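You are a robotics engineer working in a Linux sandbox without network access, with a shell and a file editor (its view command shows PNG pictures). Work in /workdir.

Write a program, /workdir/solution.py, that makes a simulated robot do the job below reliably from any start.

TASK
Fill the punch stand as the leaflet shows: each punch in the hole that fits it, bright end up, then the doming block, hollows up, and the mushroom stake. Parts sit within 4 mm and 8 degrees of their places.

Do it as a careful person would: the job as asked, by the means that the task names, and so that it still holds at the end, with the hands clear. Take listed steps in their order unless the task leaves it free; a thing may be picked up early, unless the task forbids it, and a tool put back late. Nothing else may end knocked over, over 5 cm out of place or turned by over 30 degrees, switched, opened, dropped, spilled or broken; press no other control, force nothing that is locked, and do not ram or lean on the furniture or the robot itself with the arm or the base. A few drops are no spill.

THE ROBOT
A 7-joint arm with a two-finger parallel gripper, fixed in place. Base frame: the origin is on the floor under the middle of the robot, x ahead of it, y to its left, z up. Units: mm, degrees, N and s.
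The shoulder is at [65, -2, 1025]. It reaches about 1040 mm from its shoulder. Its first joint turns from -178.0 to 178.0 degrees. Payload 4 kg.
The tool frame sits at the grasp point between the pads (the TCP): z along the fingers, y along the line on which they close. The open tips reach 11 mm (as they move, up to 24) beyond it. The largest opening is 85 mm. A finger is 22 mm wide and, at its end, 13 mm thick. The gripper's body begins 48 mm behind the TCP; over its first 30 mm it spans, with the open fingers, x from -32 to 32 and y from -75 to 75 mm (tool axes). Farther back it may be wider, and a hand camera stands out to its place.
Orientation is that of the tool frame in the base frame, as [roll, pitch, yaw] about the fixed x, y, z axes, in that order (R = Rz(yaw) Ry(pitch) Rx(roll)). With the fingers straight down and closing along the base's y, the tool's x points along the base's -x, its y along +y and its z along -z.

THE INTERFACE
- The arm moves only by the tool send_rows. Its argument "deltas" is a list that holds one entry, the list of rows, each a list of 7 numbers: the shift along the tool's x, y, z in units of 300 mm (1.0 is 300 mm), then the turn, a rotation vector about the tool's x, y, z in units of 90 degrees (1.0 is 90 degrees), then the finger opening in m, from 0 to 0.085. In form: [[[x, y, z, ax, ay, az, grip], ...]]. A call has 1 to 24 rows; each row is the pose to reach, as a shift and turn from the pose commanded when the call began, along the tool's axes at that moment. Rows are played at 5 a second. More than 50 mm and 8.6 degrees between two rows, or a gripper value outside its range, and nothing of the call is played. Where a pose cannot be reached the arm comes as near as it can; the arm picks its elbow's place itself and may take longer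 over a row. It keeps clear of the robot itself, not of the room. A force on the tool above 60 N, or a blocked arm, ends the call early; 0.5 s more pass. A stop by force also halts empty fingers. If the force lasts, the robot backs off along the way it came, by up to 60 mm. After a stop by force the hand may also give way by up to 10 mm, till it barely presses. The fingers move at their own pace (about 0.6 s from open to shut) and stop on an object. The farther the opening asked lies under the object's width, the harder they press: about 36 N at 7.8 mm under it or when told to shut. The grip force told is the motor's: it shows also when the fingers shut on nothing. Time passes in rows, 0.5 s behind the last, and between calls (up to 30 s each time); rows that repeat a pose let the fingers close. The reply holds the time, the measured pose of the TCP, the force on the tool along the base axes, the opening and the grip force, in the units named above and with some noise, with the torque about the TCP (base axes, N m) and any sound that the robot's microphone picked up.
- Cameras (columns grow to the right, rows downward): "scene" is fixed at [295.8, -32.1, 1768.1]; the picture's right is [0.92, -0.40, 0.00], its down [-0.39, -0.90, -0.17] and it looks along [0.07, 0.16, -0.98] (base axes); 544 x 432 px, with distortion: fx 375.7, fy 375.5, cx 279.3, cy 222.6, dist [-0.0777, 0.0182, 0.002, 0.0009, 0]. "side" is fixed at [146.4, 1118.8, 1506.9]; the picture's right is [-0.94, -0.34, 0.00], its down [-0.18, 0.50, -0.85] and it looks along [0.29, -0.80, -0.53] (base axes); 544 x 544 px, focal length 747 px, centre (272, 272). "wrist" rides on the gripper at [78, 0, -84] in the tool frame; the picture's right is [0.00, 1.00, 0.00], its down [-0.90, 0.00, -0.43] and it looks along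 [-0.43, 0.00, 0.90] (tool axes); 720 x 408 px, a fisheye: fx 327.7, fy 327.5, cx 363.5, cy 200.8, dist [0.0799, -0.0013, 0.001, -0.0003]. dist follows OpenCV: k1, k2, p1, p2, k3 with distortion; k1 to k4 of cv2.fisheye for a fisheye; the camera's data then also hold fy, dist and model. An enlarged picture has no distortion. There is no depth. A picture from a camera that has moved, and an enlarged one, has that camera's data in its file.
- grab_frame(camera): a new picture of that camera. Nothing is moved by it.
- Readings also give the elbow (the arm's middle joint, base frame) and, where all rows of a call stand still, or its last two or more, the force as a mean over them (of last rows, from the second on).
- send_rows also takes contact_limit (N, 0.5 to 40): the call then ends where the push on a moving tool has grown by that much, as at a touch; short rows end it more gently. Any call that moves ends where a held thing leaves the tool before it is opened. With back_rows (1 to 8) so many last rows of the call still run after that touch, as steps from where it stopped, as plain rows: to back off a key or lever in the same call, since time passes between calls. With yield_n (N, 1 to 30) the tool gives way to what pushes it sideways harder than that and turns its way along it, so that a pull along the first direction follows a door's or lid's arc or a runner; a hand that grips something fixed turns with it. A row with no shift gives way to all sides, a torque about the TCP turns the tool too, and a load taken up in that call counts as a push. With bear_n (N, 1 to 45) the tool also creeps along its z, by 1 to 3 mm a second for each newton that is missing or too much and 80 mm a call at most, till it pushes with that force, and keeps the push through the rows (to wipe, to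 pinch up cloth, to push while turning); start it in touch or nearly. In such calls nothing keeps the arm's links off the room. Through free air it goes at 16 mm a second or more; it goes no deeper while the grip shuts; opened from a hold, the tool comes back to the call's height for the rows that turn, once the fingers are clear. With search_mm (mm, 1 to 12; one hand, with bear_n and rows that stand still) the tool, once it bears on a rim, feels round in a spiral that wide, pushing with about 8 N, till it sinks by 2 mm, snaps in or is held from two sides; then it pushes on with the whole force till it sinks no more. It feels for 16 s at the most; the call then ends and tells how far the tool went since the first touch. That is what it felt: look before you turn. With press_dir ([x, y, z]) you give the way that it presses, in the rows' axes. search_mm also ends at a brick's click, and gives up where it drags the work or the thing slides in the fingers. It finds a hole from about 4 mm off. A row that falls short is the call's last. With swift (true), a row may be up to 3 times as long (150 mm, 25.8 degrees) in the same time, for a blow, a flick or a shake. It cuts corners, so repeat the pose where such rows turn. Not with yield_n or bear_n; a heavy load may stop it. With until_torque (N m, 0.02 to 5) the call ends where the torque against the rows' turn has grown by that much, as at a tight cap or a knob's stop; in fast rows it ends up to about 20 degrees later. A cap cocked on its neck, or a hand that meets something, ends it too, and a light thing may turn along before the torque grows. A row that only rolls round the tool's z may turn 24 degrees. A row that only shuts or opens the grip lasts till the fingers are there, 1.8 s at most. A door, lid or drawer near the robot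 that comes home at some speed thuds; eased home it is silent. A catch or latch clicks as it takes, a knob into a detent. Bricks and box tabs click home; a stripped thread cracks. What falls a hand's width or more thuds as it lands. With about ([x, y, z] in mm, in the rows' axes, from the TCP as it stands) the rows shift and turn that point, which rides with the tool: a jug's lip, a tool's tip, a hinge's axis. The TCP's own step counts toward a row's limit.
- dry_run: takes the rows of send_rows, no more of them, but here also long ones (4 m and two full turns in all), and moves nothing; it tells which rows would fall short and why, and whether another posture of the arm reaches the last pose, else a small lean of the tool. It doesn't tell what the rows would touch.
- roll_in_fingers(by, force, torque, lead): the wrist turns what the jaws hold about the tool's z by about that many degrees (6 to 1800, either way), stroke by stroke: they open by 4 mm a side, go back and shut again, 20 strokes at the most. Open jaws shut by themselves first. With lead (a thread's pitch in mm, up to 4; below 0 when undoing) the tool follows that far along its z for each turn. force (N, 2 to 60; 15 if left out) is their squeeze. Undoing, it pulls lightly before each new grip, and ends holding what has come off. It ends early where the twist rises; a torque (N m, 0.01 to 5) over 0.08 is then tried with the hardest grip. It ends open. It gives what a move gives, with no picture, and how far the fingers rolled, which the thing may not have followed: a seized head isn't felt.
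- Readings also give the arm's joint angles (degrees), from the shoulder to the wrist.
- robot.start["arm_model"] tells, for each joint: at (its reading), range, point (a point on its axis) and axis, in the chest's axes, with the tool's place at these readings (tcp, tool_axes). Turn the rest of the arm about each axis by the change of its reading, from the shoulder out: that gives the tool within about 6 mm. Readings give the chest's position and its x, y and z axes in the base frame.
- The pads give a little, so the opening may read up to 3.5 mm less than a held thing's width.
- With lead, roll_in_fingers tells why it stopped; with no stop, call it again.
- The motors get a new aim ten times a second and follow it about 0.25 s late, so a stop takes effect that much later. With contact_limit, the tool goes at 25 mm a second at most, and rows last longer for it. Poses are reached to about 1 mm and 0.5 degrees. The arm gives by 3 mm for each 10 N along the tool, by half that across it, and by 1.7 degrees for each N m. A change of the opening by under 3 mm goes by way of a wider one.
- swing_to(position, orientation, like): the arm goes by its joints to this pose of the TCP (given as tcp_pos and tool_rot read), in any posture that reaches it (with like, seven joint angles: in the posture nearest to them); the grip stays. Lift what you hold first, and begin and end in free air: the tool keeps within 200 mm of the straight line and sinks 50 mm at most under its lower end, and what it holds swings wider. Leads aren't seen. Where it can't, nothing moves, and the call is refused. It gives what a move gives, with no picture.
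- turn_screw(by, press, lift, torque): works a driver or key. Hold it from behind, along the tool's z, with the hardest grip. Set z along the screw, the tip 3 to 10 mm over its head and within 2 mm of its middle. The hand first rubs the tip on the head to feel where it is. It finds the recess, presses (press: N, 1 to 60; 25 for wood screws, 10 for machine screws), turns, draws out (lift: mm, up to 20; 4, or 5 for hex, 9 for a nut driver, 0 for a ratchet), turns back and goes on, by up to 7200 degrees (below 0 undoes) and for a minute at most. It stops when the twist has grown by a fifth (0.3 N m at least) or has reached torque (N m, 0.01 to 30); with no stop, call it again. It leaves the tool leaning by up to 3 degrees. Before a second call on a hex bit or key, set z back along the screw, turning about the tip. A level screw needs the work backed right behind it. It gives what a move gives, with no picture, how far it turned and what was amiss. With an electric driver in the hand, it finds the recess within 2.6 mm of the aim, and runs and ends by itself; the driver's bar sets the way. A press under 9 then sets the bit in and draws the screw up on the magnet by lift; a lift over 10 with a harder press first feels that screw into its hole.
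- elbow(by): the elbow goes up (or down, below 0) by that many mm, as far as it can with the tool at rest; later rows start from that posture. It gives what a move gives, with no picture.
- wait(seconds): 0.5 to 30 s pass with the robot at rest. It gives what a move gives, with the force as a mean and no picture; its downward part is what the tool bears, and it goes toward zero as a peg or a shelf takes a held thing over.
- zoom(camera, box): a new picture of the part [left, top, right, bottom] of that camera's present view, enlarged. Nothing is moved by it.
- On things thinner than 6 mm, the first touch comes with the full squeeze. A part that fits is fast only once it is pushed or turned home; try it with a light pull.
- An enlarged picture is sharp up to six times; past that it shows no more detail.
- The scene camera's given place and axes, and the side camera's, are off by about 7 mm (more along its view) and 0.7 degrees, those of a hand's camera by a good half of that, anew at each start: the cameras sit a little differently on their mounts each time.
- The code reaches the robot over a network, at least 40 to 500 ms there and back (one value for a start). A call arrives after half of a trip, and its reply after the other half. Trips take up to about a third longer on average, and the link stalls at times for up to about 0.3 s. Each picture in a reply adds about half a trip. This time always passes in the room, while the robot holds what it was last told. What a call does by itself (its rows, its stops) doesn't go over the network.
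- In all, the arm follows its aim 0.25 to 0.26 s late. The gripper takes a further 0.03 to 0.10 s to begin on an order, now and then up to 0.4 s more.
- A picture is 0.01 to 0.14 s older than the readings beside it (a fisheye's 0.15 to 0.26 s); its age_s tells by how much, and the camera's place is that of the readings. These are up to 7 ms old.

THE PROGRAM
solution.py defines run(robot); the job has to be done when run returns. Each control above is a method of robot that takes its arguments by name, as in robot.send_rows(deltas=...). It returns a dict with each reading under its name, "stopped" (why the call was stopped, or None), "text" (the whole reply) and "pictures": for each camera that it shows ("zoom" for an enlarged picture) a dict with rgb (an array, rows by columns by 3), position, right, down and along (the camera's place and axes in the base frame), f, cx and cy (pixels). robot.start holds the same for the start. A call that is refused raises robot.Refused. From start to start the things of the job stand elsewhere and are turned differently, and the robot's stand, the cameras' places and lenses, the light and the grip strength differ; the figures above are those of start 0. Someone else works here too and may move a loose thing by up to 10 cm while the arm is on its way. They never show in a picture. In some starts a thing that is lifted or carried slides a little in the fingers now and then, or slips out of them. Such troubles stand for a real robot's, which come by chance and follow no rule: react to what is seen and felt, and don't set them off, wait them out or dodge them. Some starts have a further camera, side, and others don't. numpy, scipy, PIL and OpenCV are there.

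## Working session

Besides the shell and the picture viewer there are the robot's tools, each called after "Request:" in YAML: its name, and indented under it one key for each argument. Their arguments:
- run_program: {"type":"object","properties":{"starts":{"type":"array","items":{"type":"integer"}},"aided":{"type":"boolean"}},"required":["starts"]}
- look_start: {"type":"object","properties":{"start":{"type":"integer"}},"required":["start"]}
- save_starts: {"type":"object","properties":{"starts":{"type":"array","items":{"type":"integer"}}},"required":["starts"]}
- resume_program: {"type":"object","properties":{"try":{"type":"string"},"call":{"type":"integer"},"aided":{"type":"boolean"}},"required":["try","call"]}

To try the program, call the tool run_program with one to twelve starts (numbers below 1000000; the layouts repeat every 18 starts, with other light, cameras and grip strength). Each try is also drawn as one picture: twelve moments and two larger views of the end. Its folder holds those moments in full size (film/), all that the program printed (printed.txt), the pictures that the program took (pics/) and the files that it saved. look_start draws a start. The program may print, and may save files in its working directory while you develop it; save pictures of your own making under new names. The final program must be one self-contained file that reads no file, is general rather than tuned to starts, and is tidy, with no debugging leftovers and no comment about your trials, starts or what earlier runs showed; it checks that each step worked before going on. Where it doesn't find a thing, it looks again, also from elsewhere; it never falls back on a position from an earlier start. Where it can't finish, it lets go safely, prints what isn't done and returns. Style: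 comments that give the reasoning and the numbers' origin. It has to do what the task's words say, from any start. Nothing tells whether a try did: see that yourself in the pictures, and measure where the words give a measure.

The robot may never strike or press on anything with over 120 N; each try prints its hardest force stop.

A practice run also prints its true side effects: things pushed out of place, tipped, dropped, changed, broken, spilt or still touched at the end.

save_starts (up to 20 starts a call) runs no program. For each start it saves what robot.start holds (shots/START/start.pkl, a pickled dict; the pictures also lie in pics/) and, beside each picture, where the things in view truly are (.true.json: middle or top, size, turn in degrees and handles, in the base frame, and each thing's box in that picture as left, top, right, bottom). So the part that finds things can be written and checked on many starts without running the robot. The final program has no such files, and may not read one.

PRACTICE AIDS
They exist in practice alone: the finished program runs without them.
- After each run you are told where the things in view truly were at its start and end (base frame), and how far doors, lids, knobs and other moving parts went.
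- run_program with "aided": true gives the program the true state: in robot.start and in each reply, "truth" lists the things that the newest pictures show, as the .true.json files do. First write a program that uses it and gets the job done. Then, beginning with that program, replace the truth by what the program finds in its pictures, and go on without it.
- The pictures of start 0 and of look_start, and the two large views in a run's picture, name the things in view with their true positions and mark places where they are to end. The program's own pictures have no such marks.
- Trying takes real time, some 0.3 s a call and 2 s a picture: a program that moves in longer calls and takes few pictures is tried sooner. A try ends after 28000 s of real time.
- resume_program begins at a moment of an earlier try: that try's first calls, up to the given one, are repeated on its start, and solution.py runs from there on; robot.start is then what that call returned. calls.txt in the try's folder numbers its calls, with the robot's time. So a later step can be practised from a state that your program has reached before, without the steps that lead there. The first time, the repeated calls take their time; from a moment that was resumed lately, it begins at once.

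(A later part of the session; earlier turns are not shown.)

View /workdir/v/a.png

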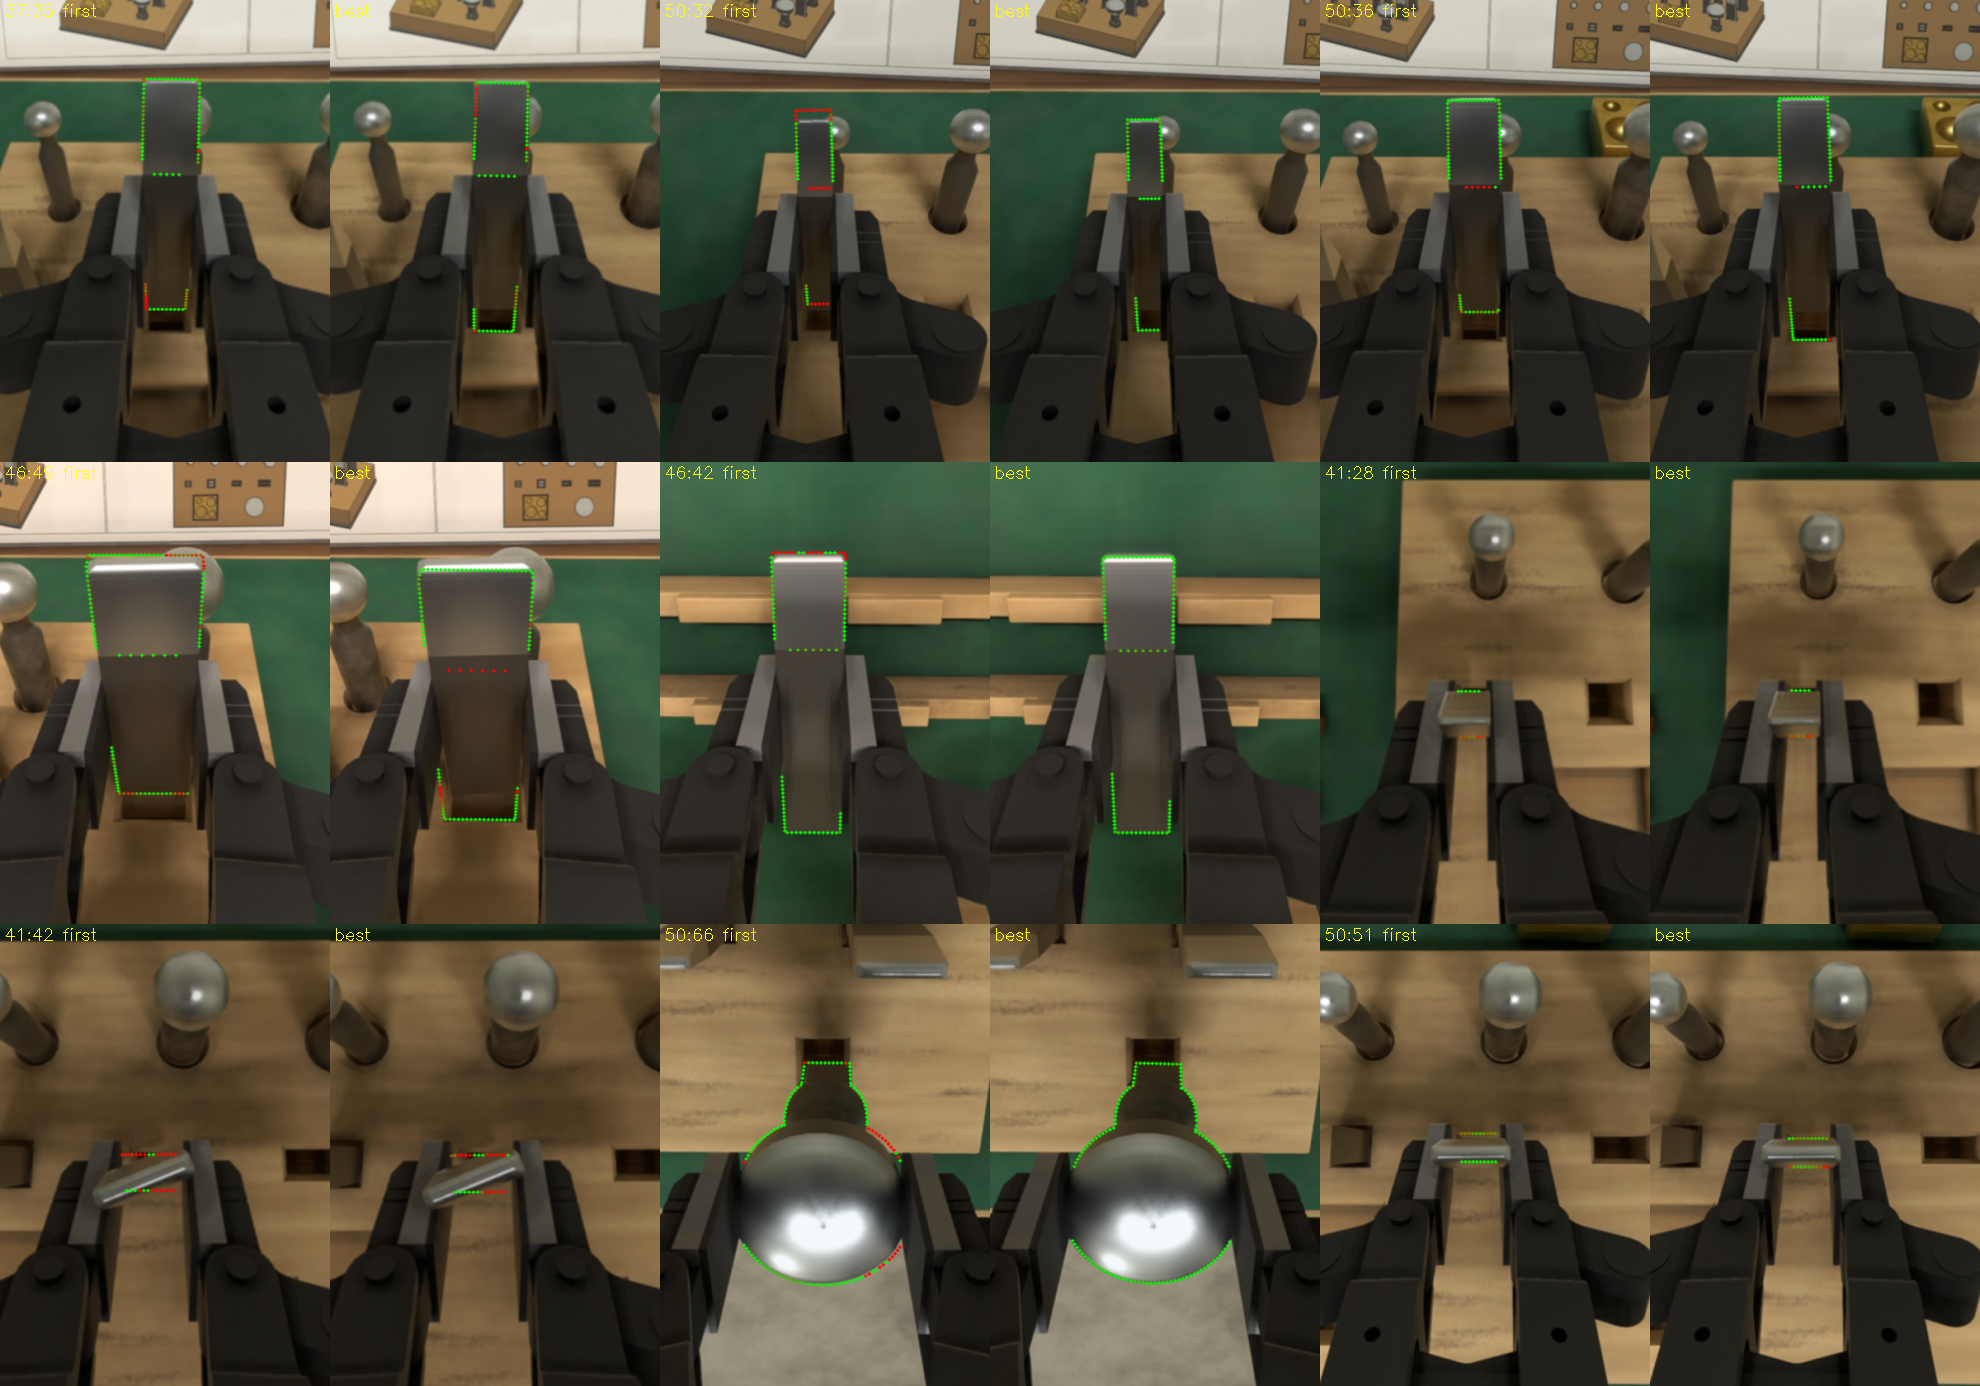

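```bash
cd /workdir && ls && wc -l src/*.py dev/trace.py && cat src/a_geometry.py src/b_parts.py src/c_arm.py
```

```text
bak
dev
pics
runs
shots
solution.py
src
start0
v
  127 src/a_geometry.py
  226 src/b_parts.py
  100 src/c_arm.py
  296 src/d_plan.py
   99 src/e_motion.py
  179 src/f_sight.py
  230 src/g_eyes.py
  213 src/h_job.py
   97 dev/trace.py
 1567 total
"""Fill the punch stand as its leaflet shows.

The scene camera gives a first idea of where the work board lies.  All else is
seen with the wrist camera, whose mounting error is first fitted on the stand.
Each part is then found, gripped, measured in the fingers, lowered into its
hole by touch and looked at again.  Punches lie flat but must end upright, so
they are gripped on a slant; where the arm cannot reach both ends of that move,
the punch is first laid back on its rack the other way round.

Units are mm, degrees and N.  A pose is a 4 x 4 matrix.  Sizes of the stand, the
parts and the hand were measured in enlarged camera pictures.
"""
from collections import Counter, namedtuple
from itertools import product

import cv2
import numpy as np
from numpy.linalg import inv, norm
from scipy.ndimage import gaussian_filter1d
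from scipy.spatial.transform import Rotation


class Setback(Exception):
    """A step did not work out; the part in question is taken up afresh."""


class Refusal(Setback):
    """The robot would not run a control; nothing has moved."""


class Slip(Setback):
    """The part has left the fingers."""


# ---------------------------------------------------------------- geometry

def shift(x=0.0, y=0.0, z=0.0):
    pose = np.eye(4)
    pose[:3, 3] = x, y, z
    return pose


def turn(x=0.0, y=0.0, z=0.0):
    """The turn by this rotation vector."""
    pose = np.eye(4)
    pose[:3, :3] = Rotation.from_rotvec([x, y, z], degrees=True).as_matrix()
    return pose


def carry(pose, points):
    """Points given in the pose's frame, in the frame that the pose is given in."""
    return points @ pose[:3, :3].T + pose[:3, 3]


def difference(start, end):
    """Shift and rotation vector from one pose to another, in the first one's axes."""
    step = inv(start) @ end
    return step[:3, 3], Rotation.from_matrix(step[:3, :3]).as_rotvec(degrees=True)


def heading(vector):
    return np.degrees(np.arctan2(vector[1], vector[0]))


def ring(radius, z, count=32):
    angle = np.arange(count) * 2 * np.pi / count
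    return np.c_[radius * np.cos(angle), radius * np.sin(angle), np.full(count, z)]


def oblong(x0, x1, y0, y1, z):
    return np.array([[x0, y0, z], [x1, y0, z], [x1, y1, z], [x0, y1, z]], float)


def centred(length, width, z):
    return oblong(-length / 2, length / 2, -width / 2, width / 2, z)


def dome(radius, height, z, lowest=0):
    """Rings on an ellipsoid about z, from the latitude `lowest` up to its pole."""
    return np.vstack([ring(radius * np.cos(a), z + height * np.sin(a))
                      for a in np.radians(np.arange(lowest, 90, 10))])


def skin(bottom, top, step):
    """Points about `step` apart on the surface of the solid between two oblongs."""
    sides = (bottom[1] - bottom[0], bottom[3] - bottom[0], top[0] - bottom[0])
    a, b, c = np.meshgrid(*[np.linspace(0, 1, int(np.ceil(norm(s) / step)) + 1) for s in sides])
    outside = (a % 1 == 0) | (b % 1 == 0) | (c % 1 == 0)
    a, b, c = (v[outside][:, None] for v in (a, b, c))
    low, high = (q[0] + a * (q[1] - q[0]) + b * (q[3] - q[0]) for q in (bottom, top))
    return low + c * (high - low)


# ---------------------------------------------------------------- the hand

FULL_OPENING = 85.0
PAD_HALF_WIDTH = 11.0
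# The wrist camera in the tool frame; its axes are right, down and along.
CAMERA = shift(77.0, 0.0, -84.2) @ turn(y=-25.45) @ turn(z=90)


def fingertip(opening):
    """How far the tips reach past the TCP: 11 open, 24 shut, on links 57.5 long."""
    return np.sqrt(57.5 ** 2 - (opening / 2 - 5.7) ** 2) - 33


def finger_solids(opening):
    """Pad, knuckle and the two links of both fingers, each as two oblongs."""
    y, z = opening / 2, fingertip(opening)
    one = [(oblong(-11, 11, y, y + 13, z - 38), oblong(-11, 11, y, y + 13, z)),
           (oblong(-14, 14, y + 3, y + 32, z - 46), oblong(-14, 14, y + 3, y + 16, z - 31)),
           (oblong(-20, 20, 6, 20, -78), oblong(-20, 20, y, y + 14, z - 40)),
           (oblong(-14, 14, 48, 72, -94), oblong(-14, 14, y + 16, y + 32, z - 46))]
    return [(a * [1, side, 1], b * [1, side, 1]) for a, b in one for side in (1, -1)]


def hand_points(opening):
    """Surface points of the hand; dense on the pads, which work in narrow places."""
    fingers = [skin(a, b, 3 if i < 2 else 7) for i, (a, b) in enumerate(finger_solids(opening))]
    palm = skin(centred(64, 76, -95), centred(60, 60, -58), 12)
    socket = skin(oblong(-56, -36, -17, 17, -120), oblong(-56, -36, -17, 17, -77), 9)
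    camera = carry(CAMERA, skin(centred(24, 24, -26), centred(24, 24, 0), 8))
    module = skin(oblong(36, 72, -46, 46, -160), oblong(36, 72, -46, 46, -132), 14)
    wrist = [ring(42, z, 16) for z in range(-260, -89, 17)]
    return np.vstack(fingers + [palm, socket, camera, module] + wrist)


# ---------------------------------------------------------------- the things

# The stand's frame: middle of its top, x toward the row of round holes, z up.
STAND_SIZE = (180.0, 240.0, 45.0)
BOARD_SIZE = (370.0, 740.0, 15.0)
MAT_SIZE = (358.0, 728.0)
BOARD_TOP = 745.0       # first guess of its height; the wrist camera measures it
HOLE_DEPTH, RECESS_DEPTH = 26.0, 10.0
# The board's frame: middle of its top, x away from the robot.  Built onto it are two racks, each of
# two notched rails, and the stake's holder.  These are boxes, given by their low and high corners.
RACKS = np.array([[-54.2, 255.0], [-55.9, -255.0]])
RAILS = [((x + dx - 4, y - 94, 0), (x + dx + 4, y + 94, 17.6)) for x, y in RACKS for dx in (-19.1, 19.1)]
HOLDER = (72, -253, 0), (118, -207, 24)
NOTCH_HEIGHT = 14.0
OVERHANG = 39.0         # a racked punch's butt is about this far from the rack's middle

Grasp = namedtuple('Grasp', 'pose width cost family')


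class Part:
    """A loose part.  Its frame: middle of the end that goes down, z up once seated.

    solids   convex point sets that make up its shape
    marks    lines on its surface, as (points, outward normal), that tell its ends apart
    hole     place and rim size in the stand's top; depth is how far it goes in
    twins    turns about z that leave it looking the same
    doubles  turns about its middle that leave its outline much the same, though it then lies differently
    lying    turns that set it down in each of the ways it can come to rest; the first
             `steady` of them are fit for putting it down on the mat
    grasps   poses of the tool in its frame; `spare` ones only serve to get it out of a tight spot
    """
    colour = 'steel'
    is_round = False
    marks = spare = doubles = ()
    steady = 1

    def __init__(self, name, hole, depth):
        self.name, self.hole, self.depth = name, hole, depth
        self.length = max(s[:, 2].max() for s in self.solids)
        self.width = 2 * max(s[:, 1].max() for s in self.solids)
        self.boxes = [(s.min(0), s.max(0)) for s in self.solids]
        self.points = np.vstack([skin(oblong(a[0], b[0], a[1], b[1], a[2]),
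                                      oblong(a[0], b[0], a[1], b[1], b[2]), 6) for a, b in self.boxes])
        self.pose = None    # where it was last seen
        self.sure = False   # whether that was a good look, and it has not been touched since
        self.notch = None   # the middle of the notch that it came from, in the board's frame
        self.failures = Counter()   # by family of grasps
        self.misses = 0     # searches of the whole bench that have not found it

    def middle(self, pose):
        return carry(pose, np.array([0, 0, self.length / 2]))

    def is_near(self, pose, other, distance, angle):
        offset, swivel = difference(*(one @ shift(z=self.length / 2) for one in (pose, other)))
        return norm(offset) < distance and norm(swivel) < angle

    def look_alikes(self, pose):
        return [pose @ shift(z=self.length / 2) @ double @ shift(z=-self.length / 2) for double in self.doubles]

    def placed_boxes(self):
        return [] if self.pose is None else [(self.pose, low, high) for low, high in self.boxes]

    def upright(self, pose):
        """Of the poses that look like this one, the one that is nearest to the first way of lying."""
        return max((pose @ twin for twin in self.twins), key=lambda p: p[2, 1] / 2 - p[2, 0])

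    def seats(self, stand):
        return [stand @ shift(*self.hole[:2], -self.depth) @ twin for twin in self.twins]


def slanted(angle, flipped):
    """The tool closing along y, its fingers `angle` off -z; flipped puts the camera on the far side."""
    return turn(y=180 - angle) @ turn(z=0 if flipped else 180)


class Punch(Part):
    def list_grasps(self, rolls, angles, feet):
        """Grips across the shank; at angles under 90 the hand leans toward the bright end.

        `foot` is how near the fingers come to the butt, `past` how far their tips
        pass the axis.  Both should be large, but the rails and the board limit them.
        """
        grasps = []
        for roll, angle, flipped in product(rolls, angles, (False, True)):
            sin, cos = np.sin(np.radians(angle)), abs(np.cos(np.radians(angle)))
            thick, width = self.shank if roll % 180 == 0 else self.shank[::-1]
            hand = slanted(angle, flipped) @ shift(z=-fingertip(width))
            for foot, past in product(feet, (16, 13, 10, 8, 6, 4, 2)):
                pose = turn(z=roll) @ shift(past - PAD_HALF_WIDTH * cos, 0, foot + PAD_HALF_WIDTH * sin) @ hand
                # A round shank touches the pads along its middle only, a flat one over its whole side.
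                depth = past - PAD_HALF_WIDTH * cos / 2 + (0 if self.is_round else thick / 2)
                # Unflipped, the camera looks down along the punch at its hole.
                cost = abs(30 - foot) / 15 + (max(0, 14 - depth) / 6) ** 2 + 0.8 * flipped
                if depth > 1:
                    grasps.append(Grasp(pose, width, cost, (roll, angle, flipped, angle >= 90 and foot)))
        return grasps


class DomingPunch(Punch):
    is_round = True
    twins = [turn(z=a) for a in range(0, 360, 20)]
    lying = [turn(y=90)]

    def __init__(self, name, length, shank, ball, hole_y):
        r, neck, centre = shank / 2, 0.31 * shank, length - ball / 2
        self.solids = [np.vstack([ring(r - 1.6, 0), ring(r, 1.6), ring(r, 60.5), ring(neck, 66)]),
                       np.vstack([ring(neck, 66), ring(neck, centre)]),
                       dome(ball / 2, ball / 2, centre, -85)]
        self.shank = (shank, shank)
        # At a flatter angle the ball would be caught between the fingers' links.
        self.grasps = self.list_grasps((0, 180), (55, 60, 64, 68, 72, 90), range(20, 37, 2))
        self.spare = self.list_grasps((0, 20, -20, 40, -40), (60, 90, 120), (-10, -4, 4, 12, 20, 28, 38))
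        super().__init__(name, (47.15, hole_y, shank + 4.4), HOLE_DEPTH)

    def upright(self, pose):
        return pose @ turn(z=heading(-pose[2])) if abs(pose[2, 2]) < 0.9 else pose


class FlatPunch(Punch):
    twins = [turn(), turn(z=180)]
    doubles = [turn(x=180), turn(z=90), turn(x=180) @ turn(z=90)]

    def __init__(self, name, length, shank, edge, hole_y, rim):
        thick, wide = self.shank = shank
        shoulder = length - 22      # the bright, ground end is 22 long
        self.solids = [np.vstack([centred(thick - 3, wide - 3, 0), centred(thick, wide, 1.5),
                                  centred(thick, wide, shoulder), centred(*edge, length)])]
        corners = centred(thick, wide, shoulder)
        self.marks = [(np.linspace(corners[i], corners[(i + 1) % 4], 10)[1:-1], np.array(normal))
                      for i, normal in enumerate(([0, -1, 0], [1, 0, 0], [0, 1, 0], [-1, 0, 0]))]
        self.lying = [turn(y=90), turn(y=90) @ turn(z=90)]
        rolls = range(0, 360, 90)
        self.grasps = self.list_grasps(rolls, (24, 26, 28, 31, 35, 40, 45, 50, 55, 60, 64, 68, 72, 90), range(20, 37, 2))
        self.spare = self.list_grasps(rolls, (40, 60, 90, 120, 140), (-10, -4, 4, 12, 20, 28, 38, 46))
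        super().__init__(name, (0.0, hole_y, thick + 2.6, rim), HOLE_DEPTH)


class Block(Part):
    colour = 'brass'
    twins = [turn()]    # the leaflet has the largest hollow at the front left
    doubles = [turn(z=90), turn(z=180), turn(z=270)]
    lying = [turn()] + [turn(y=90) @ turn(z=a) for a in range(0, 360, 90)] + [turn(y=180)]
    steady = 5

    def __init__(self, name):
        self.solids = [np.vstack([centred(49.5, 49.5, 0), centred(49.5, 49.5, 25.5)])]
        hollows = ((-9, 9, 12.6), (12.3, -12.3, 10), (-14.3, -14.3, 8), (14.2, 14.2, 6.1))
        self.marks = [(ring(r, 26, int(3 * r)) + [x, y, 0], np.array([0, 0, 1])) for x, y, r in hollows]
        self.grasps = [Grasp(shift(z=13) @ turn(z=roll) @ slanted(angle, flipped) @ shift(z=past - fingertip(50)),
                             50, min(angle, 45) / 45 + (6 - past) / 6, (roll, angle, flipped))
                       for roll in range(0, 360, 90) for angle in (0, 15, 30, 45, 90, 135, 180)
                       for flipped in (False, True) for past in (6, 2, -2, -5)]
        super().__init__(name, (-49.8, 52.2, 53.8, 55.2), RECESS_DEPTH)


class Stake(Part):
    twins = [turn(z=a) for a in range(0, 360, 90)]
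    # On its side it rests on the rim of its head and the end of its tang.
    lying = [turn(y=79) @ turn(z=a) for a in (0, 30, 60)] + [turn()]

    def __init__(self, name):
        self.solids = [np.vstack([centred(13, 13, 0), centred(16, 16, 1.5), centred(16, 16, 26)]),
                       np.vstack([ring(13, 26), ring(13, 31), ring(9, 36)]),
                       np.vstack([ring(9, 36), ring(9, 63)]),
                       np.vstack([ring(9, 63), ring(21, 68), dome(21, 7.5, 77)])]
        self.grasps = [Grasp(turn(z=roll) @ shift(z=72) @ slanted(angle, flipped) @ shift(z=10 - fingertip(42)),
                             42, (angle > 0) + abs((roll + 45) % 90 - 45) / 45, (roll, angle, flipped))
                       for roll in range(0, 360, 15) for angle in (0, 30, 45, 80) for flipped in (False, True)]
        super().__init__(name, (-49.8, -55.25, 19.3, 20.5), HOLE_DEPTH)


def parts_in_order():
    """The parts in the leaflet's order."""
    return [DomingPunch('tiny doming punch', 85, 10, 13, 85.3),
            DomingPunch('small doming punch', 88, 13, 17, 32.0),
            DomingPunch('medium doming punch', 92, 16, 21, -25.1),
            DomingPunch('big doming punch', 98, 20, 26, -85.4),
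            FlatPunch('narrow liner', 85, (9, 9), (0.6, 8.1), 90.3, 13.5),
            FlatPunch('wide liner', 90, (13, 13), (0.6, 11.7), 39.75, 16.7),
            FlatPunch('slim planisher', 85, (7, 16), (2.4, 16), -14.6, 19.7),
            FlatPunch('broad planisher', 90, (9, 22), (3.5, 22), -75.3, 26.5),
            Block('doming block'),
            Stake('mushroom stake')]


class Fixture:
    """The stand or the board as the camera sees it: level lines."""
    solids, length = (), 0

    def __init__(self, oblongs, circles=()):
        lines = [np.linspace(a, b, int(np.clip(norm(b - a) / 3, 4, 40)) + 2)[1:-1]
                 for corners in oblongs for a, b in zip(corners, np.roll(corners, 1, 0))]
        self.marks = [(line, np.array([0, 0, 1])) for line in lines + list(circles)]


class Obstacles:
    """Boxes, each given as (pose, low corner, high corner)."""

    def __init__(self, boxes):
        self.frames = np.array([inv(pose @ shift(*np.add(a, b) / 2)) for pose, a, b in boxes])
        self.halves = np.array([np.subtract(b, a) / 2 for _, a, b in boxes])

    def distance(self, points, far=40.0):
        """The least distance of the points from any box, up to `far`; below 0 inside one."""
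        points = np.ascontiguousarray(points.T)
        low, high = points.min(1), points.max(1)
        turns, offsets = self.frames[:, :3, :3], self.frames[:, :3, 3]
        apart = np.abs(turns @ (low + high) / 2 + offsets) - self.halves - np.abs(turns) @ (high - low) / 2
        least = far
        for i in np.flatnonzero(apart.max(1) < far):
            out = np.abs(turns[i] @ points + offsets[i, :, None]) - self.halves[i, :, None]
            worst = out.max(0)
            near = worst < least
            if near.any():
                least = min(least, (norm(np.maximum(out[:, near], 0), axis=0) + np.minimum(worst[near], 0)).min())
        return least

    def hides(self, points, eye):
        """Which of the points lie in or behind a box, seen from `eye`; what rests on a box is not in it."""
        turns, offsets, halves = self.frames[:, :3, :3], self.frames[:, :3, 3:], self.halves[:, :, None] - 1
        starts = turns @ points.T + offsets
        ways = turns @ eye[:, None] + offsets - starts + 1e-9
        near, far = (-np.copysign(halves, ways) - starts) / ways, (np.copysign(halves, ways) - starts) / ways
        return (np.maximum(near.max(1), 0) < np.minimum(far.min(1), 1)).any(0)


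# ---------------------------------------------------------------- the arm

def pose_of(reading):
    pose = shift(*reading['tcp_pos'])
    pose[:3, :3] = Rotation.from_euler('xyz', reading['tool_rot'], degrees=True).as_matrix()
    return pose


class Kinematics:
    """The arm model from robot.start; every method takes many postures at once."""
    LEVER = 300.0   # mm that count like one radian: the length from the wrist to the TCP

    def __init__(self, start):
        model = start['arm_model']
        chest = np.array(start['chest axes'], float)
        self.at = np.array(model['at'], float)
        self.low, self.high = np.array(model['range'], float).T
        self.axes = np.array(model['axis'], float) @ chest
        self.axes /= norm(self.axes, axis=1)[:, None]
        self.points = np.array(model['point'], float) @ chest + start['chest position']
        self.tool = pose_of(start)
        self.shoulder = self.points[1]
        self.cross = np.array([np.cross(np.eye(3), axis) for axis in self.axes])
        # Starting points for the solver: elbow up, the wrist any way.
        self.seeds = np.random.default_rng(0).uniform([-50, 10, -80, 30, -170, -100, -170],
                                                      [50, 70, 80, 130, 170, 100, 170], (40, 7))

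    def forward(self, postures):
        """Tool poses, and each joint's place and axis."""
        angles = np.radians(postures - self.at)[:, :, None, None]
        turns = np.eye(3) + np.sin(angles) * self.cross + (1 - np.cos(angles)) * (self.cross @ self.cross)
        rotation, offset = np.tile(np.eye(3), (len(postures), 1, 1)), np.zeros((len(postures), 3))
        places, axes = [], []
        for i, point in enumerate(self.points):
            places.append(rotation @ point + offset)
            axes.append(rotation @ self.axes[i])
            rotation = rotation @ turns[:, i]
            offset = places[-1] - rotation @ point
        poses = np.tile(np.eye(4), (len(postures), 1, 1))
        poses[:, :3, :3], poses[:, :3, 3] = rotation, offset
        return poses @ self.tool, np.stack(places, 1), np.stack(axes, 1)

    def pose(self, posture):
        return self.forward(posture[None])[0][0]

    def solve(self, postures, goals, place_only=False, rounds=25):
        """Damped least squares toward the goal poses: the postures, and how far each still is off."""
        postures = np.array(postures, float)
        size = 3 if place_only else 6
        for _ in range(rounds):
            poses, places, axes = self.forward(postures)
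            twist = Rotation.from_matrix(goals[..., :3, :3] @ poses[:, :3, :3].transpose(0, 2, 1)).as_rotvec()
            error = np.c_[goals[..., :3, 3] - poses[:, :3, 3], self.LEVER * twist][:, :size]
            if np.abs(error).max() < 0.05:
                break
            jacobian = np.concatenate([np.cross(axes, poses[:, None, :3, 3] - places), self.LEVER * axes], 2)
            jacobian = jacobian[:, :, :size]
            square = jacobian.transpose(0, 2, 1) @ jacobian + 15.0 ** 2 * np.eye(size)
            step = np.degrees(jacobian @ np.linalg.solve(square, error[:, :, None]))[:, :, 0]
            postures += step / np.maximum(1, np.abs(step).max(1, keepdims=True) / 30)
            if place_only:
                postures = np.clip(postures, self.low + 4, self.high - 4)
        return postures, norm(error, axis=1)

    def strain(self, postures):
        """A cost for being near a joint's limit, a straight elbow or wrist, or an odd posture."""
        margin = np.minimum(postures - self.low, self.high - postures)
        elbow = self.forward(postures)[1][:, 3] - self.shoulder
        cost = (np.maximum(0, 1 - margin / 20) ** 2).sum(1) * 4 + (postures[:, 2] / 90) ** 2
        cost += 3 * np.maximum(0, 1 - np.abs(postures[:, 5]) / 20) ** 2
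        cost += 3 * np.maximum(0, 1 - postures[:, 3] / 35) ** 2
        # The elbow stays high, and ahead of the camera mast on the robot's stand.
        allowed = (margin.min(1) > 4) & (postures[:, 3] > 12) & (elbow[:, 2] > 60) & (elbow[:, 0] > -30)
        return np.where(allowed, cost, np.inf)

    def within_reach(self, pose):
        """Quick test on the wrist, 309 behind the TCP: the elbow's range sets these distances."""
        return 240 < norm(carry(pose, np.array([0, 0, -309.0])) - self.shoulder) < 740

    def postures(self, poses, near=None):
        """Postures at poses[0] from which straight moves through the others are possible.

        Gives the postures at the first and at the last pose, and their strains.
        """
        if not all(self.within_reach(pose) for pose in poses):
            return np.empty((0, 7)), np.empty((0, 7)), np.empty(0)
        seeds = self.seeds + [heading(carry(poses[0], np.array([0, 0, -309.0])) - self.shoulder), 0, 0, 0, 0, 0, 0]
        first, off = self.solve(seeds if near is None else np.vstack([seeds, near]), poses[0])
        first = (first + 180) % 360 - 180
        strain = np.where(off < 1, self.strain(first), np.inf)
        last = first
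        for pose in poses[1:]:
            before = last
            last, off = self.solve(before, pose, rounds=10)
            smooth = (off < 1) & (np.abs(last - before).max(1) < 30)
            strain = np.maximum(strain, np.where(smooth, self.strain(last), np.inf))
        good = np.isfinite(strain)
        return first[good], last[good], strain[good]
```

```bash
cd /workdir && cat src/d_plan.py src/e_motion.py
```

```text
# ---------------------------------------------------------------- planning

GAP = 12.0          # the fingers open this much wider than what they take or leave
STAND_OFF = 60.0    # length of the straight approach and retreat along the fingers
HOVER = 14.0        # a carried part stops this far over the rim or rest it goes to
LEAST_SLOPE = 0.28  # the fingers point down by at least this sine, which keeps the forearm off the bench

# One carry: the grasp, the pose the part is taken to and whether that is its seat, how far short
# of it the fingers must let go, and the postures before the approach and over the goal.
Leg = namedtuple('Leg', 'grasp goal seated short before over')


def effort(change):
    """A cost for a change of posture; the last joint counts least, as it only rolls the hand."""
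    return np.abs(change) @ [1, 1, 1, 1, 1, 1, 0.4] / 300


class Planner:
    """What is known of the bench, and the moves that are free of it."""

    def __init__(self, arm, parts):
        self.arm, self.parts = arm, parts
        self.board = self.stand = None
        self.hands = {}
        self.dice = np.random.default_rng(0)

    def hand(self, opening):
        opening = round(min(opening, FULL_OPENING))
        if opening not in self.hands:
            self.hands[opening] = hand_points(opening)
        return self.hands[opening]

    # ---- what is in the way

    def bench(self):
        """The table, the board, the leaflet that leans back by 33 degrees from its far edge, and the wall behind."""
        length, width, height = np.array(BOARD_SIZE) / [2, 2, 1]
        return [(self.board, (-length - 120, -900, -200), (500, 900, -height)),
                (self.board, (-length, -width, -height), (length, width, 0)),
                (self.board @ shift(length + 8, 0, -height) @ turn(y=33), (0, -400, 0), (200, 400, 330)),
                (self.board, (length + 220, -900, 0), (900, 900, 1200))]

    def racks(self):
        return [(self.board, low, high) for low, high in RAILS + [HOLDER]]

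    def loose(self, *but):
        """The stand and the parts."""
        length, width, height = np.array(STAND_SIZE) / [2, 2, 1]
        boxes = [] if self.stand is None else [(self.stand, (-length, -width, -height), (length, width, 0))]
        return boxes + [box for part in self.parts if part not in but for box in part.placed_boxes()]

    def screens(self, *but):
        """What may hide something from the camera."""
        return Obstacles(self.bench() + self.racks() + self.loose(*but))

    def obstacles(self, *but):
        """What the hand must keep off.  Past the board's ends there may be other things, up to 60 over it."""
        free = max([BOARD_SIZE[1] / 2 + 100] + [abs(carry(inv(self.board), part.pose[:3, 3])[1]) + 90
                                                for part in self.parts if part.pose is not None])
        beyond = [(self.board, (-400, y, 0), (500, y + 500, 60)) for y in (free, -free - 500)]
        return Obstacles(self.bench() + self.racks() + self.loose(*but) + beyond)

    def clearance(self, obstacles, opening, poses):
        return min(obstacles.distance(carry(pose, self.hand(opening)), 4) for pose in poses)

    # ---- ways for the arm

    def is_free(self, path, points, obstacles, margin, floor):
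        """Whether the hand's points and the arm's links stay clear along straight moves of the joints."""
        steps = [np.linspace(a, b, int(np.abs(b - a).max() / 2.5) + 2)[1:] for a, b in zip(path, path[1:])]
        poses, places, _ = self.arm.forward(np.vstack(steps))
        elbows, wrists = places[:, 3], places[:, 5]
        links = np.vstack([elbows, (elbows + wrists) / 2, wrists])
        # The links are 50 in radius; the hand also keeps off the arm's own column.
        hands = np.vstack([poses[:, :3, 3], places[:, 6]])
        if obstacles.distance(links, 70) < 70 or norm(hands[:, :2] - self.arm.points[0, :2], axis=1).min() < 140:
            return False
        if (poses[:, 2, :3] @ points.T + poses[:, 2, 3:]).min() < floor:
            return False
        return all(obstacles.distance(carry(pose, points), margin) >= margin for pose in poses)

    def route(self, start, end, points, obstacles, loaded, least_rise=0):
        """Postures that lead from one posture to another, or None.

        The joints turn evenly while the TCP is held to a level line, as low as
        is free: that keeps a load over the board and close to it.
        """
        ends = self.arm.forward(np.array([start, end]))[0]
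        margin = min(10, min(obstacles.distance(carry(pose, points)) for pose in ends) - 1)
        # Parts may have been moved unseen, so the way does not dip toward the board either.
        floor = min(self.board[2, 3] + 70, min(carry(pose, points)[:, 2].min() for pose in ends) - 3)
        span = np.abs(end - start).max()
        if (not loaded or span < 8) and not least_rise:
            path = np.linspace(start, end, int(span / 60) + 2)
            if self.is_free(path, points, obstacles, margin + 10 * (span > 30 and margin == 10), floor):
                return list(path[1:])
        count = int(max(span / (30 if loaded else 45), norm(ends[1, :3, 3] - ends[0, :3, 3]) / 150)) + 2
        for rise in least_rise + np.array([0, 30, 60, 100, 150, 220, 300]):
            line = np.linspace(ends[0], ends[1], count)
            line[:, 2, 3] = ends[:, 2, 3].max() + rise
            bends = self.arm.solve(np.linspace(start, end, count), line, place_only=True)[0]
            path = [start]
            for posture in [*bends, end]:
                if np.abs(posture - path[-1]).max() > 1:
                    path.append(posture)
            if len(path) == 1 or self.is_free(path, points, obstacles, margin, floor):
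                return path[1:-1] + [end]
        return None

    def vantage(self, target, distance, tilt, yaws, now, earlier=None):
        """A posture in which the camera sees the target about `tilt` from above, heading for one of the `yaws`.

        If an `earlier` place of the camera is given, it is to be well apart from that, so that depth shows.
        """
        wishes = np.array([(t, y) for t in range(-30, 51, 10) for y in range(-180, 180, 30)], float)
        goals = np.array([shift(*target) @ turn(z=y) @ turn(y=180 - t) @ turn(z=90) @ shift(z=-distance)
                          for t, y in wishes]) @ inv(CAMERA)
        hand, obstacles = self.hand(FULL_OPENING), self.obstacles()
        cost = np.abs(wishes[:, 0] - tilt) / 8
        if yaws is not None:
            cost += np.abs((wishes[:, 1:] - yaws + 180) % 360 - 180).min(1) / 30
        eyes = (goals @ CAMERA)[:, :3, 3]
        if earlier is not None:
            cost += 30 * np.maximum(0, 0.5 - norm(eyes - earlier, axis=1) / distance)
        # The line of sight should be free from 35 before the target on.
        cost += [3 * obstacles.hides((eye * 35 + target * (distance - 35))[None] / distance, eye)[0] for eye in eyes]
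        seeds = np.tile([heading(target - self.arm.shoulder), 35, 0, 85, 0, 60, 0], (len(goals), 1))
        seeds[:, 6] = seeds[:, 0] - wishes[:, 1]
        postures, off = self.arm.solve(np.vstack([seeds, np.tile(now, (len(goals), 1))]), np.vstack([goals, goals]))
        postures = (postures + 180) % 360 - 180
        cost = np.tile(cost, 2) + self.arm.strain(postures) + effort(postures - now)
        for i in np.argsort(cost):
            if off[i] < 1 and np.isfinite(cost[i]):
                if obstacles.distance(carry(self.arm.pose(postures[i]), hand)) > 25:
                    return postures[i]
        raise Setback('there is no place to look from')

    # ---- places for the parts

    def is_seat(self, part, pose):
        """Whether this pose is in the part's hole, well within the 4 mm and 8 degrees that are allowed."""
        seat = part.seats(self.stand)[0]
        x, y, z = part.middle(pose) - part.middle(seat)
        # A hole leaves a punch or the stake no choice in how it is turned; the block could go in four ways.
        axes = (0, 2) if isinstance(part, Block) else (2,)
        # Nothing gets deeper than the hole's bottom, so a lower reading is the camera's error.
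        return (np.hypot(x, y) < 3 and -6 < z < 3
                and all(pose[:3, i] @ seat[:3, i] > np.cos(np.radians(6)) for i in axes))

    def is_seated(self, part):
        return part.sure and self.is_seat(part, part.pose)

    def likely_poses(self, part):
        """Where a part may well be: in its seat, stuck halfway there, as last seen, or the stake in its holder."""
        poses = [shift(z=part.depth * share) @ part.seats(self.stand)[0] for share in (0, 0.3, 0.6)]
        poses += [] if part.pose is None else [part.pose]
        return poses + [self.board @ shift(*np.mean(HOLDER, 0)[:2], 4)] if isinstance(part, Stake) else poses

    def lift(self, part, pose):
        """How far straight up frees the part from a hole, holder or notch at this pose."""
        holder = self.board @ shift(*np.mean(HOLDER, 0)[:2], HOLDER[1][2])
        depth = 10
        for top, size in ((self.stand, STAND_SIZE), (holder, np.subtract(*HOLDER[::-1]))):
            points = carry(inv(top) @ pose, part.points)
            depth = -points[(np.abs(points[:, :2]) < np.divide(size[:2], 2)).all(1), 2].min(initial=-depth)
        return HOVER + depth

    def rests(self, part):
        """Places to put the part down for a new grip."""
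        # A punch's own notch, or one that a punch at least as wide has left; either way round.
        for other in sorted(self.parts, key=lambda p: p is not part) if isinstance(part, Punch) else ():
            if other.notch is not None and other.width >= part.width:
                notch = self.board @ other.notch
                if Obstacles(self.loose(part)).distance(
                        carry(notch, np.outer(np.arange(-55, 56, 5), [1, 0, 0]) + [0, 0, 5])) > part.width / 2 + 6:
                    for way in (0, 180):
                        for lying, height in zip(part.lying, part.shank):
                            yield notch @ shift(z=height / 2) @ turn(z=way) @ lying @ shift(z=-OVERHANG)
        # What does not roll can also go on the mat, at the roomiest spot of either half.
        things = Obstacles(self.racks() + self.loose(part))
        for lying, side in () if part.is_round else product(part.lying[:part.steady], (1, -1)):
            spots = [self.board @ shift(x, side * y) for x in range(-130, 131, 20) for y in range(0, 321, 20)]
            spot = max(spots, key=lambda s: things.distance(carry(s, ring(1, 15, 3)), 80)
                       - norm(s[:2, 3] - self.arm.shoulder[:2]) / 20)
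            for way in range(0, 360, 45):
                rest = spot @ turn(z=way) @ lying @ shift(z=-part.length / 2)
                rest = shift(z=self.board[2, 3] - carry(rest, np.vstack(part.solids))[:, 2].min()) @ rest
                if things.distance(carry(rest, part.points)) > 8:
                    yield rest

    # ---- carries

    def grips(self, part, grasps, source, obstacles):
        """The best free grasp of each family on the part lying at `source`, with its cost."""
        best = {}
        for grasp in sorted(grasps, key=lambda g: g.cost):
            pick = source @ grasp.pose
            cost, known = grasp.cost + 1.5 * part.failures[grasp.family], best.get(grasp.family, (np.inf,))[0]
            if pick[2, 2] > -LEAST_SLOPE or cost >= known or not self.arm.within_reach(pick):
                continue
            # A few of the hand's points rule out most grasps quickly.
            if obstacles.distance(carry(pick, self.hand(grasp.width + GAP)[::11]), 1) < 1:
                continue
            room = self.clearance(obstacles, grasp.width + GAP, [pick])
            if room >= 1:
                room = min(room, self.clearance(obstacles, grasp.width, [pick]),
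                           self.clearance(obstacles, grasp.width + GAP, [pick @ shift(z=-d) for d in (12, 25, 45)]))
            cost += max(0, 2.5 - room) ** 2
            if room >= 1 and cost < known:
                best[grasp.family] = cost, grasp
        return list(best.values())

    def shortfall(self, part, grasp, goal, seated, obstacles):
        """How far above `goal` the part must be let go for the hand to stay free, or None.

        With half of its depth in the hole a part is guided, and slides the rest of the way.
        """
        opening = grasp.width + GAP
        for short in np.arange(0, part.depth / 2 + 1 if seated else 5, 2.0):
            place = shift(z=short) @ goal @ grasp.pose
            if self.clearance(obstacles, opening, [place]) >= (2.5 if seated else 1.5):
                way = [shift(z=20) @ place, shift(z=40) @ place, place @ shift(z=-20), place @ shift(z=-STAND_OFF)]
                return short if self.clearance(obstacles, opening, way) >= 1.5 else None
        return None

    def leg(self, part, source, grips, goals, seated, now, held=False):
        """The best carry from `source` to one of the goals, or None; `held` says that the part is in the hand."""
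        obstacles = self.obstacles(part)
        options = []
        for (cost, grasp), goal in product(grips, goals):
            place = goal @ grasp.pose
            if place[2, 2] < -LEAST_SLOPE and self.arm.within_reach(place):
                options.append((cost + norm(difference(source, goal)[1]) / 150, grasp, goal))
        least, best, picks = np.inf, None, {}
        for cost, grasp, goal in sorted(options, key=lambda option: option[0]):
            if cost >= least:
                break
            if grasp.family not in picks:
                pick = source @ grasp.pose
                way = [pick @ shift(z=-STAND_OFF), pick, shift(z=self.lift(part, source)) @ pick]
                picks[grasp.family] = (now[None], now[None], np.zeros(1)) if held else self.arm.postures(way, now)
            before, lifted, pick_strain = picks[grasp.family]
            short = self.shortfall(part, grasp, goal, seated, obstacles) if len(before) else None
            if short is None:
                continue
            place = shift(z=short) @ goal @ grasp.pose
            way = [shift(z=self.lift(part, goal)) @ goal @ grasp.pose, place, place @ shift(z=-STAND_OFF)]
            over, _, place_strain = self.arm.postures(way, lifted[np.argsort(pick_strain)[:12]])
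            if not len(over):
                continue
            travel = effort(lifted[:, None] - over) + effort(before - now)[:, None] / 4
            total = cost + short / (10 if seated else 2) + pick_strain[:, None] + place_strain + travel
            points = np.vstack([self.hand(grasp.width), carry(inv(grasp.pose), part.points)])
            for i, j in zip(*np.unravel_index(np.argsort(total, None)[:24:4], total.shape)):
                if total[i, j] < least and self.route(lifted[i], over[j], points, obstacles, True) is not None:
                    least, best = total[i, j], Leg(grasp, goal, seated, short, before[i], over[j])
        return best

    def plan(self, part, now, held=None, direct=True):
        """The next carry for this part; `held` is the grasp on it, if it is in the hand already.

        Best is straight to its seat, then to a rest from which it can be seated, then to any other rest.
        """
        obstacles, seats = self.obstacles(part), part.seats(self.stand)
        grips = [(0, held)] if held else self.grips(part, part.grasps, part.pose, obstacles)
        leg = self.leg(part, part.pose, grips, seats, True, now, bool(held)) if direct else None
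        if leg is not None:
            return leg
        if not held:
            grips += [(cost + 1, grasp._replace(family=(*grasp.family, 'spare')))
                      for cost, grasp in self.grips(part, part.spare, part.pose, obstacles)]
        twins = [turn(z=a) for a in range(-40, 41, 20)] if part.is_round else part.twins
        detours = []
        for rest in self.rests(part) if grips else ():
            if not held and norm(carry(rest, part.points) - carry(part.pose, part.points), axis=1).max() < 5:
                continue
            leg = self.leg(part, part.pose, grips, [rest @ twin for twin in twins], False, now, bool(held))
            if leg and self.leg(part, rest, self.grips(part, part.grasps, rest, obstacles), seats, True, now):
                return leg
            detours += [leg] if leg else []
        if not detours:
            raise Setback('the arm cannot take it anywhere from where it is')
        # A random choice keeps the part from going back and forth between the same two rests.
        return detours[self.dice.integers(len(detours))]

    def blockers(self, part):
        """The neighbours that keep the fingers from a part: first those that alone do so, then the nearest."""
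        def is_free_without(*others):
            return bool(self.grips(part, [*part.grasps, *part.spare], part.pose, self.obstacles(part, *others)))

        gaps = {other: Obstacles(other.placed_boxes()).distance(carry(part.pose, part.points), 60)
                for other in self.parts if other is not part and other.sure}
        near = [other for other in gaps if gaps[other] < 60]
        return sorted(near, key=lambda p: (not is_free_without(p), gaps[p])) if is_free_without(*near) else []


# ---------------------------------------------------------------- moving

TOUCH = 10.0    # N that count as a touch: far over the readings' noise, and less than shifts a part in the fingers


class Arm:
    """The robot's controls in terms of poses.  Moves start from the measured pose, which cancels the arm's sag."""

    def __init__(self, robot, planner):
        self.robot, self.planner, self.reading = robot, planner, robot.start
        self.opening = FULL_OPENING     # as last asked for
        self.part = self.grasp = None   # what is in the fingers, and how

    @property
    def pose(self):
        return pose_of(self.reading)

    @property
    def posture(self):
        return np.array(self.reading['joint angles'], float)

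    @property
    def width(self):
        return self.reading['gripper_width']

    def call(self, control, **arguments):
        """Run one control and keep track of the held part; gives why it stopped early, if it did."""
        try:
            self.reading = getattr(self.robot, control)(**arguments)
        except self.robot.Refused as refusal:
            raise Refusal(f'{control} was refused ({refusal})') from refusal
        if self.part is not None:
            self.part.pose = self.pose @ inv(self.grasp.pose)
            if self.width < self.grasp.width / 3:
                self.part = None
                raise Slip('it slipped out of the fingers')
        return self.reading['stopped']

    def move(self, goal, step=5.0, rest=1, limit=TOUCH, **options):
        """Go straight to the pose, `step` mm a row, unless something is touched; then stay for `rest` rows."""
        offset, swivel = difference(self.pose, goal)
        count = int(np.clip(np.ceil(max(norm(offset) / step, norm(swivel) / 3)), 1, 24 - rest))
        shares = [k / count for k in range(1, count + 1)] + [1] * rest
        rows = [[*map(float, offset * s / 300), *map(float, swivel * s / 90), self.opening / 1000] for s in shares]
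        if limit:
            options['contact_limit'] = limit
        return self.call('send_rows', deltas=[rows], **options)

    def is_at(self, goal, distance, angle):
        offset, swivel = difference(self.pose, goal)
        return norm(offset) < distance and norm(swivel) < angle

    def settle(self, goal, tolerance=0.7):
        """Reach a pose in free air.  The joints stick a little, so one move is only good to about 1 mm."""
        for _ in range(4):
            if self.is_at(goal, tolerance, 0.6):
                return
            if self.move(goal) and not self.is_at(goal, 3, 2):
                break
        if not self.is_at(goal, tolerance + 1.3, 2):
            raise Setback('the hand is kept from where it should go')

    def grip(self, opening):
        """Set the fingers, and give them time to get there."""
        self.opening, self.part = float(min(opening, FULL_OPENING)), None
        self.move(self.pose, rest=2, limit=None)

    def travel(self, end):
        """Swing to a posture by a free route; where the robot refuses a stretch of it, by a higher one."""
        points = self.planner.hand(max(self.opening, self.width))
        if self.part is not None:
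            points = np.vstack([points, carry(inv(self.grasp.pose), self.part.points)])
        obstacles = self.planner.obstacles(self.part)
        for rise in (0, 40, 80, 120):
            route = self.planner.route(self.posture, end, points, obstacles, self.part is not None, rise)
            if route is None:
                break
            try:
                for posture in route:
                    self.swing(posture)
                return
            except Refusal:
                continue
        raise Setback('there is no free way for the arm')

    def swing(self, posture, halvings=3):
        """Go to a posture by the joints.  Where the robot finds no way for the whole stretch, it may for its halves."""
        pose = self.planner.arm.pose(posture)
        angles = Rotation.from_matrix(pose[:3, :3]).as_euler('xyz', degrees=True)
        try:
            if self.call('swing_to', position=pose[:3, 3].tolist(), orientation=angles.tolist(), like=posture.tolist()):
                raise Setback('the arm was stopped on its way')
        except Refusal:
            if not halvings:
                raise
            self.swing((self.posture + posture) / 2, halvings - 1)
            self.swing(posture, halvings - 1)
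```

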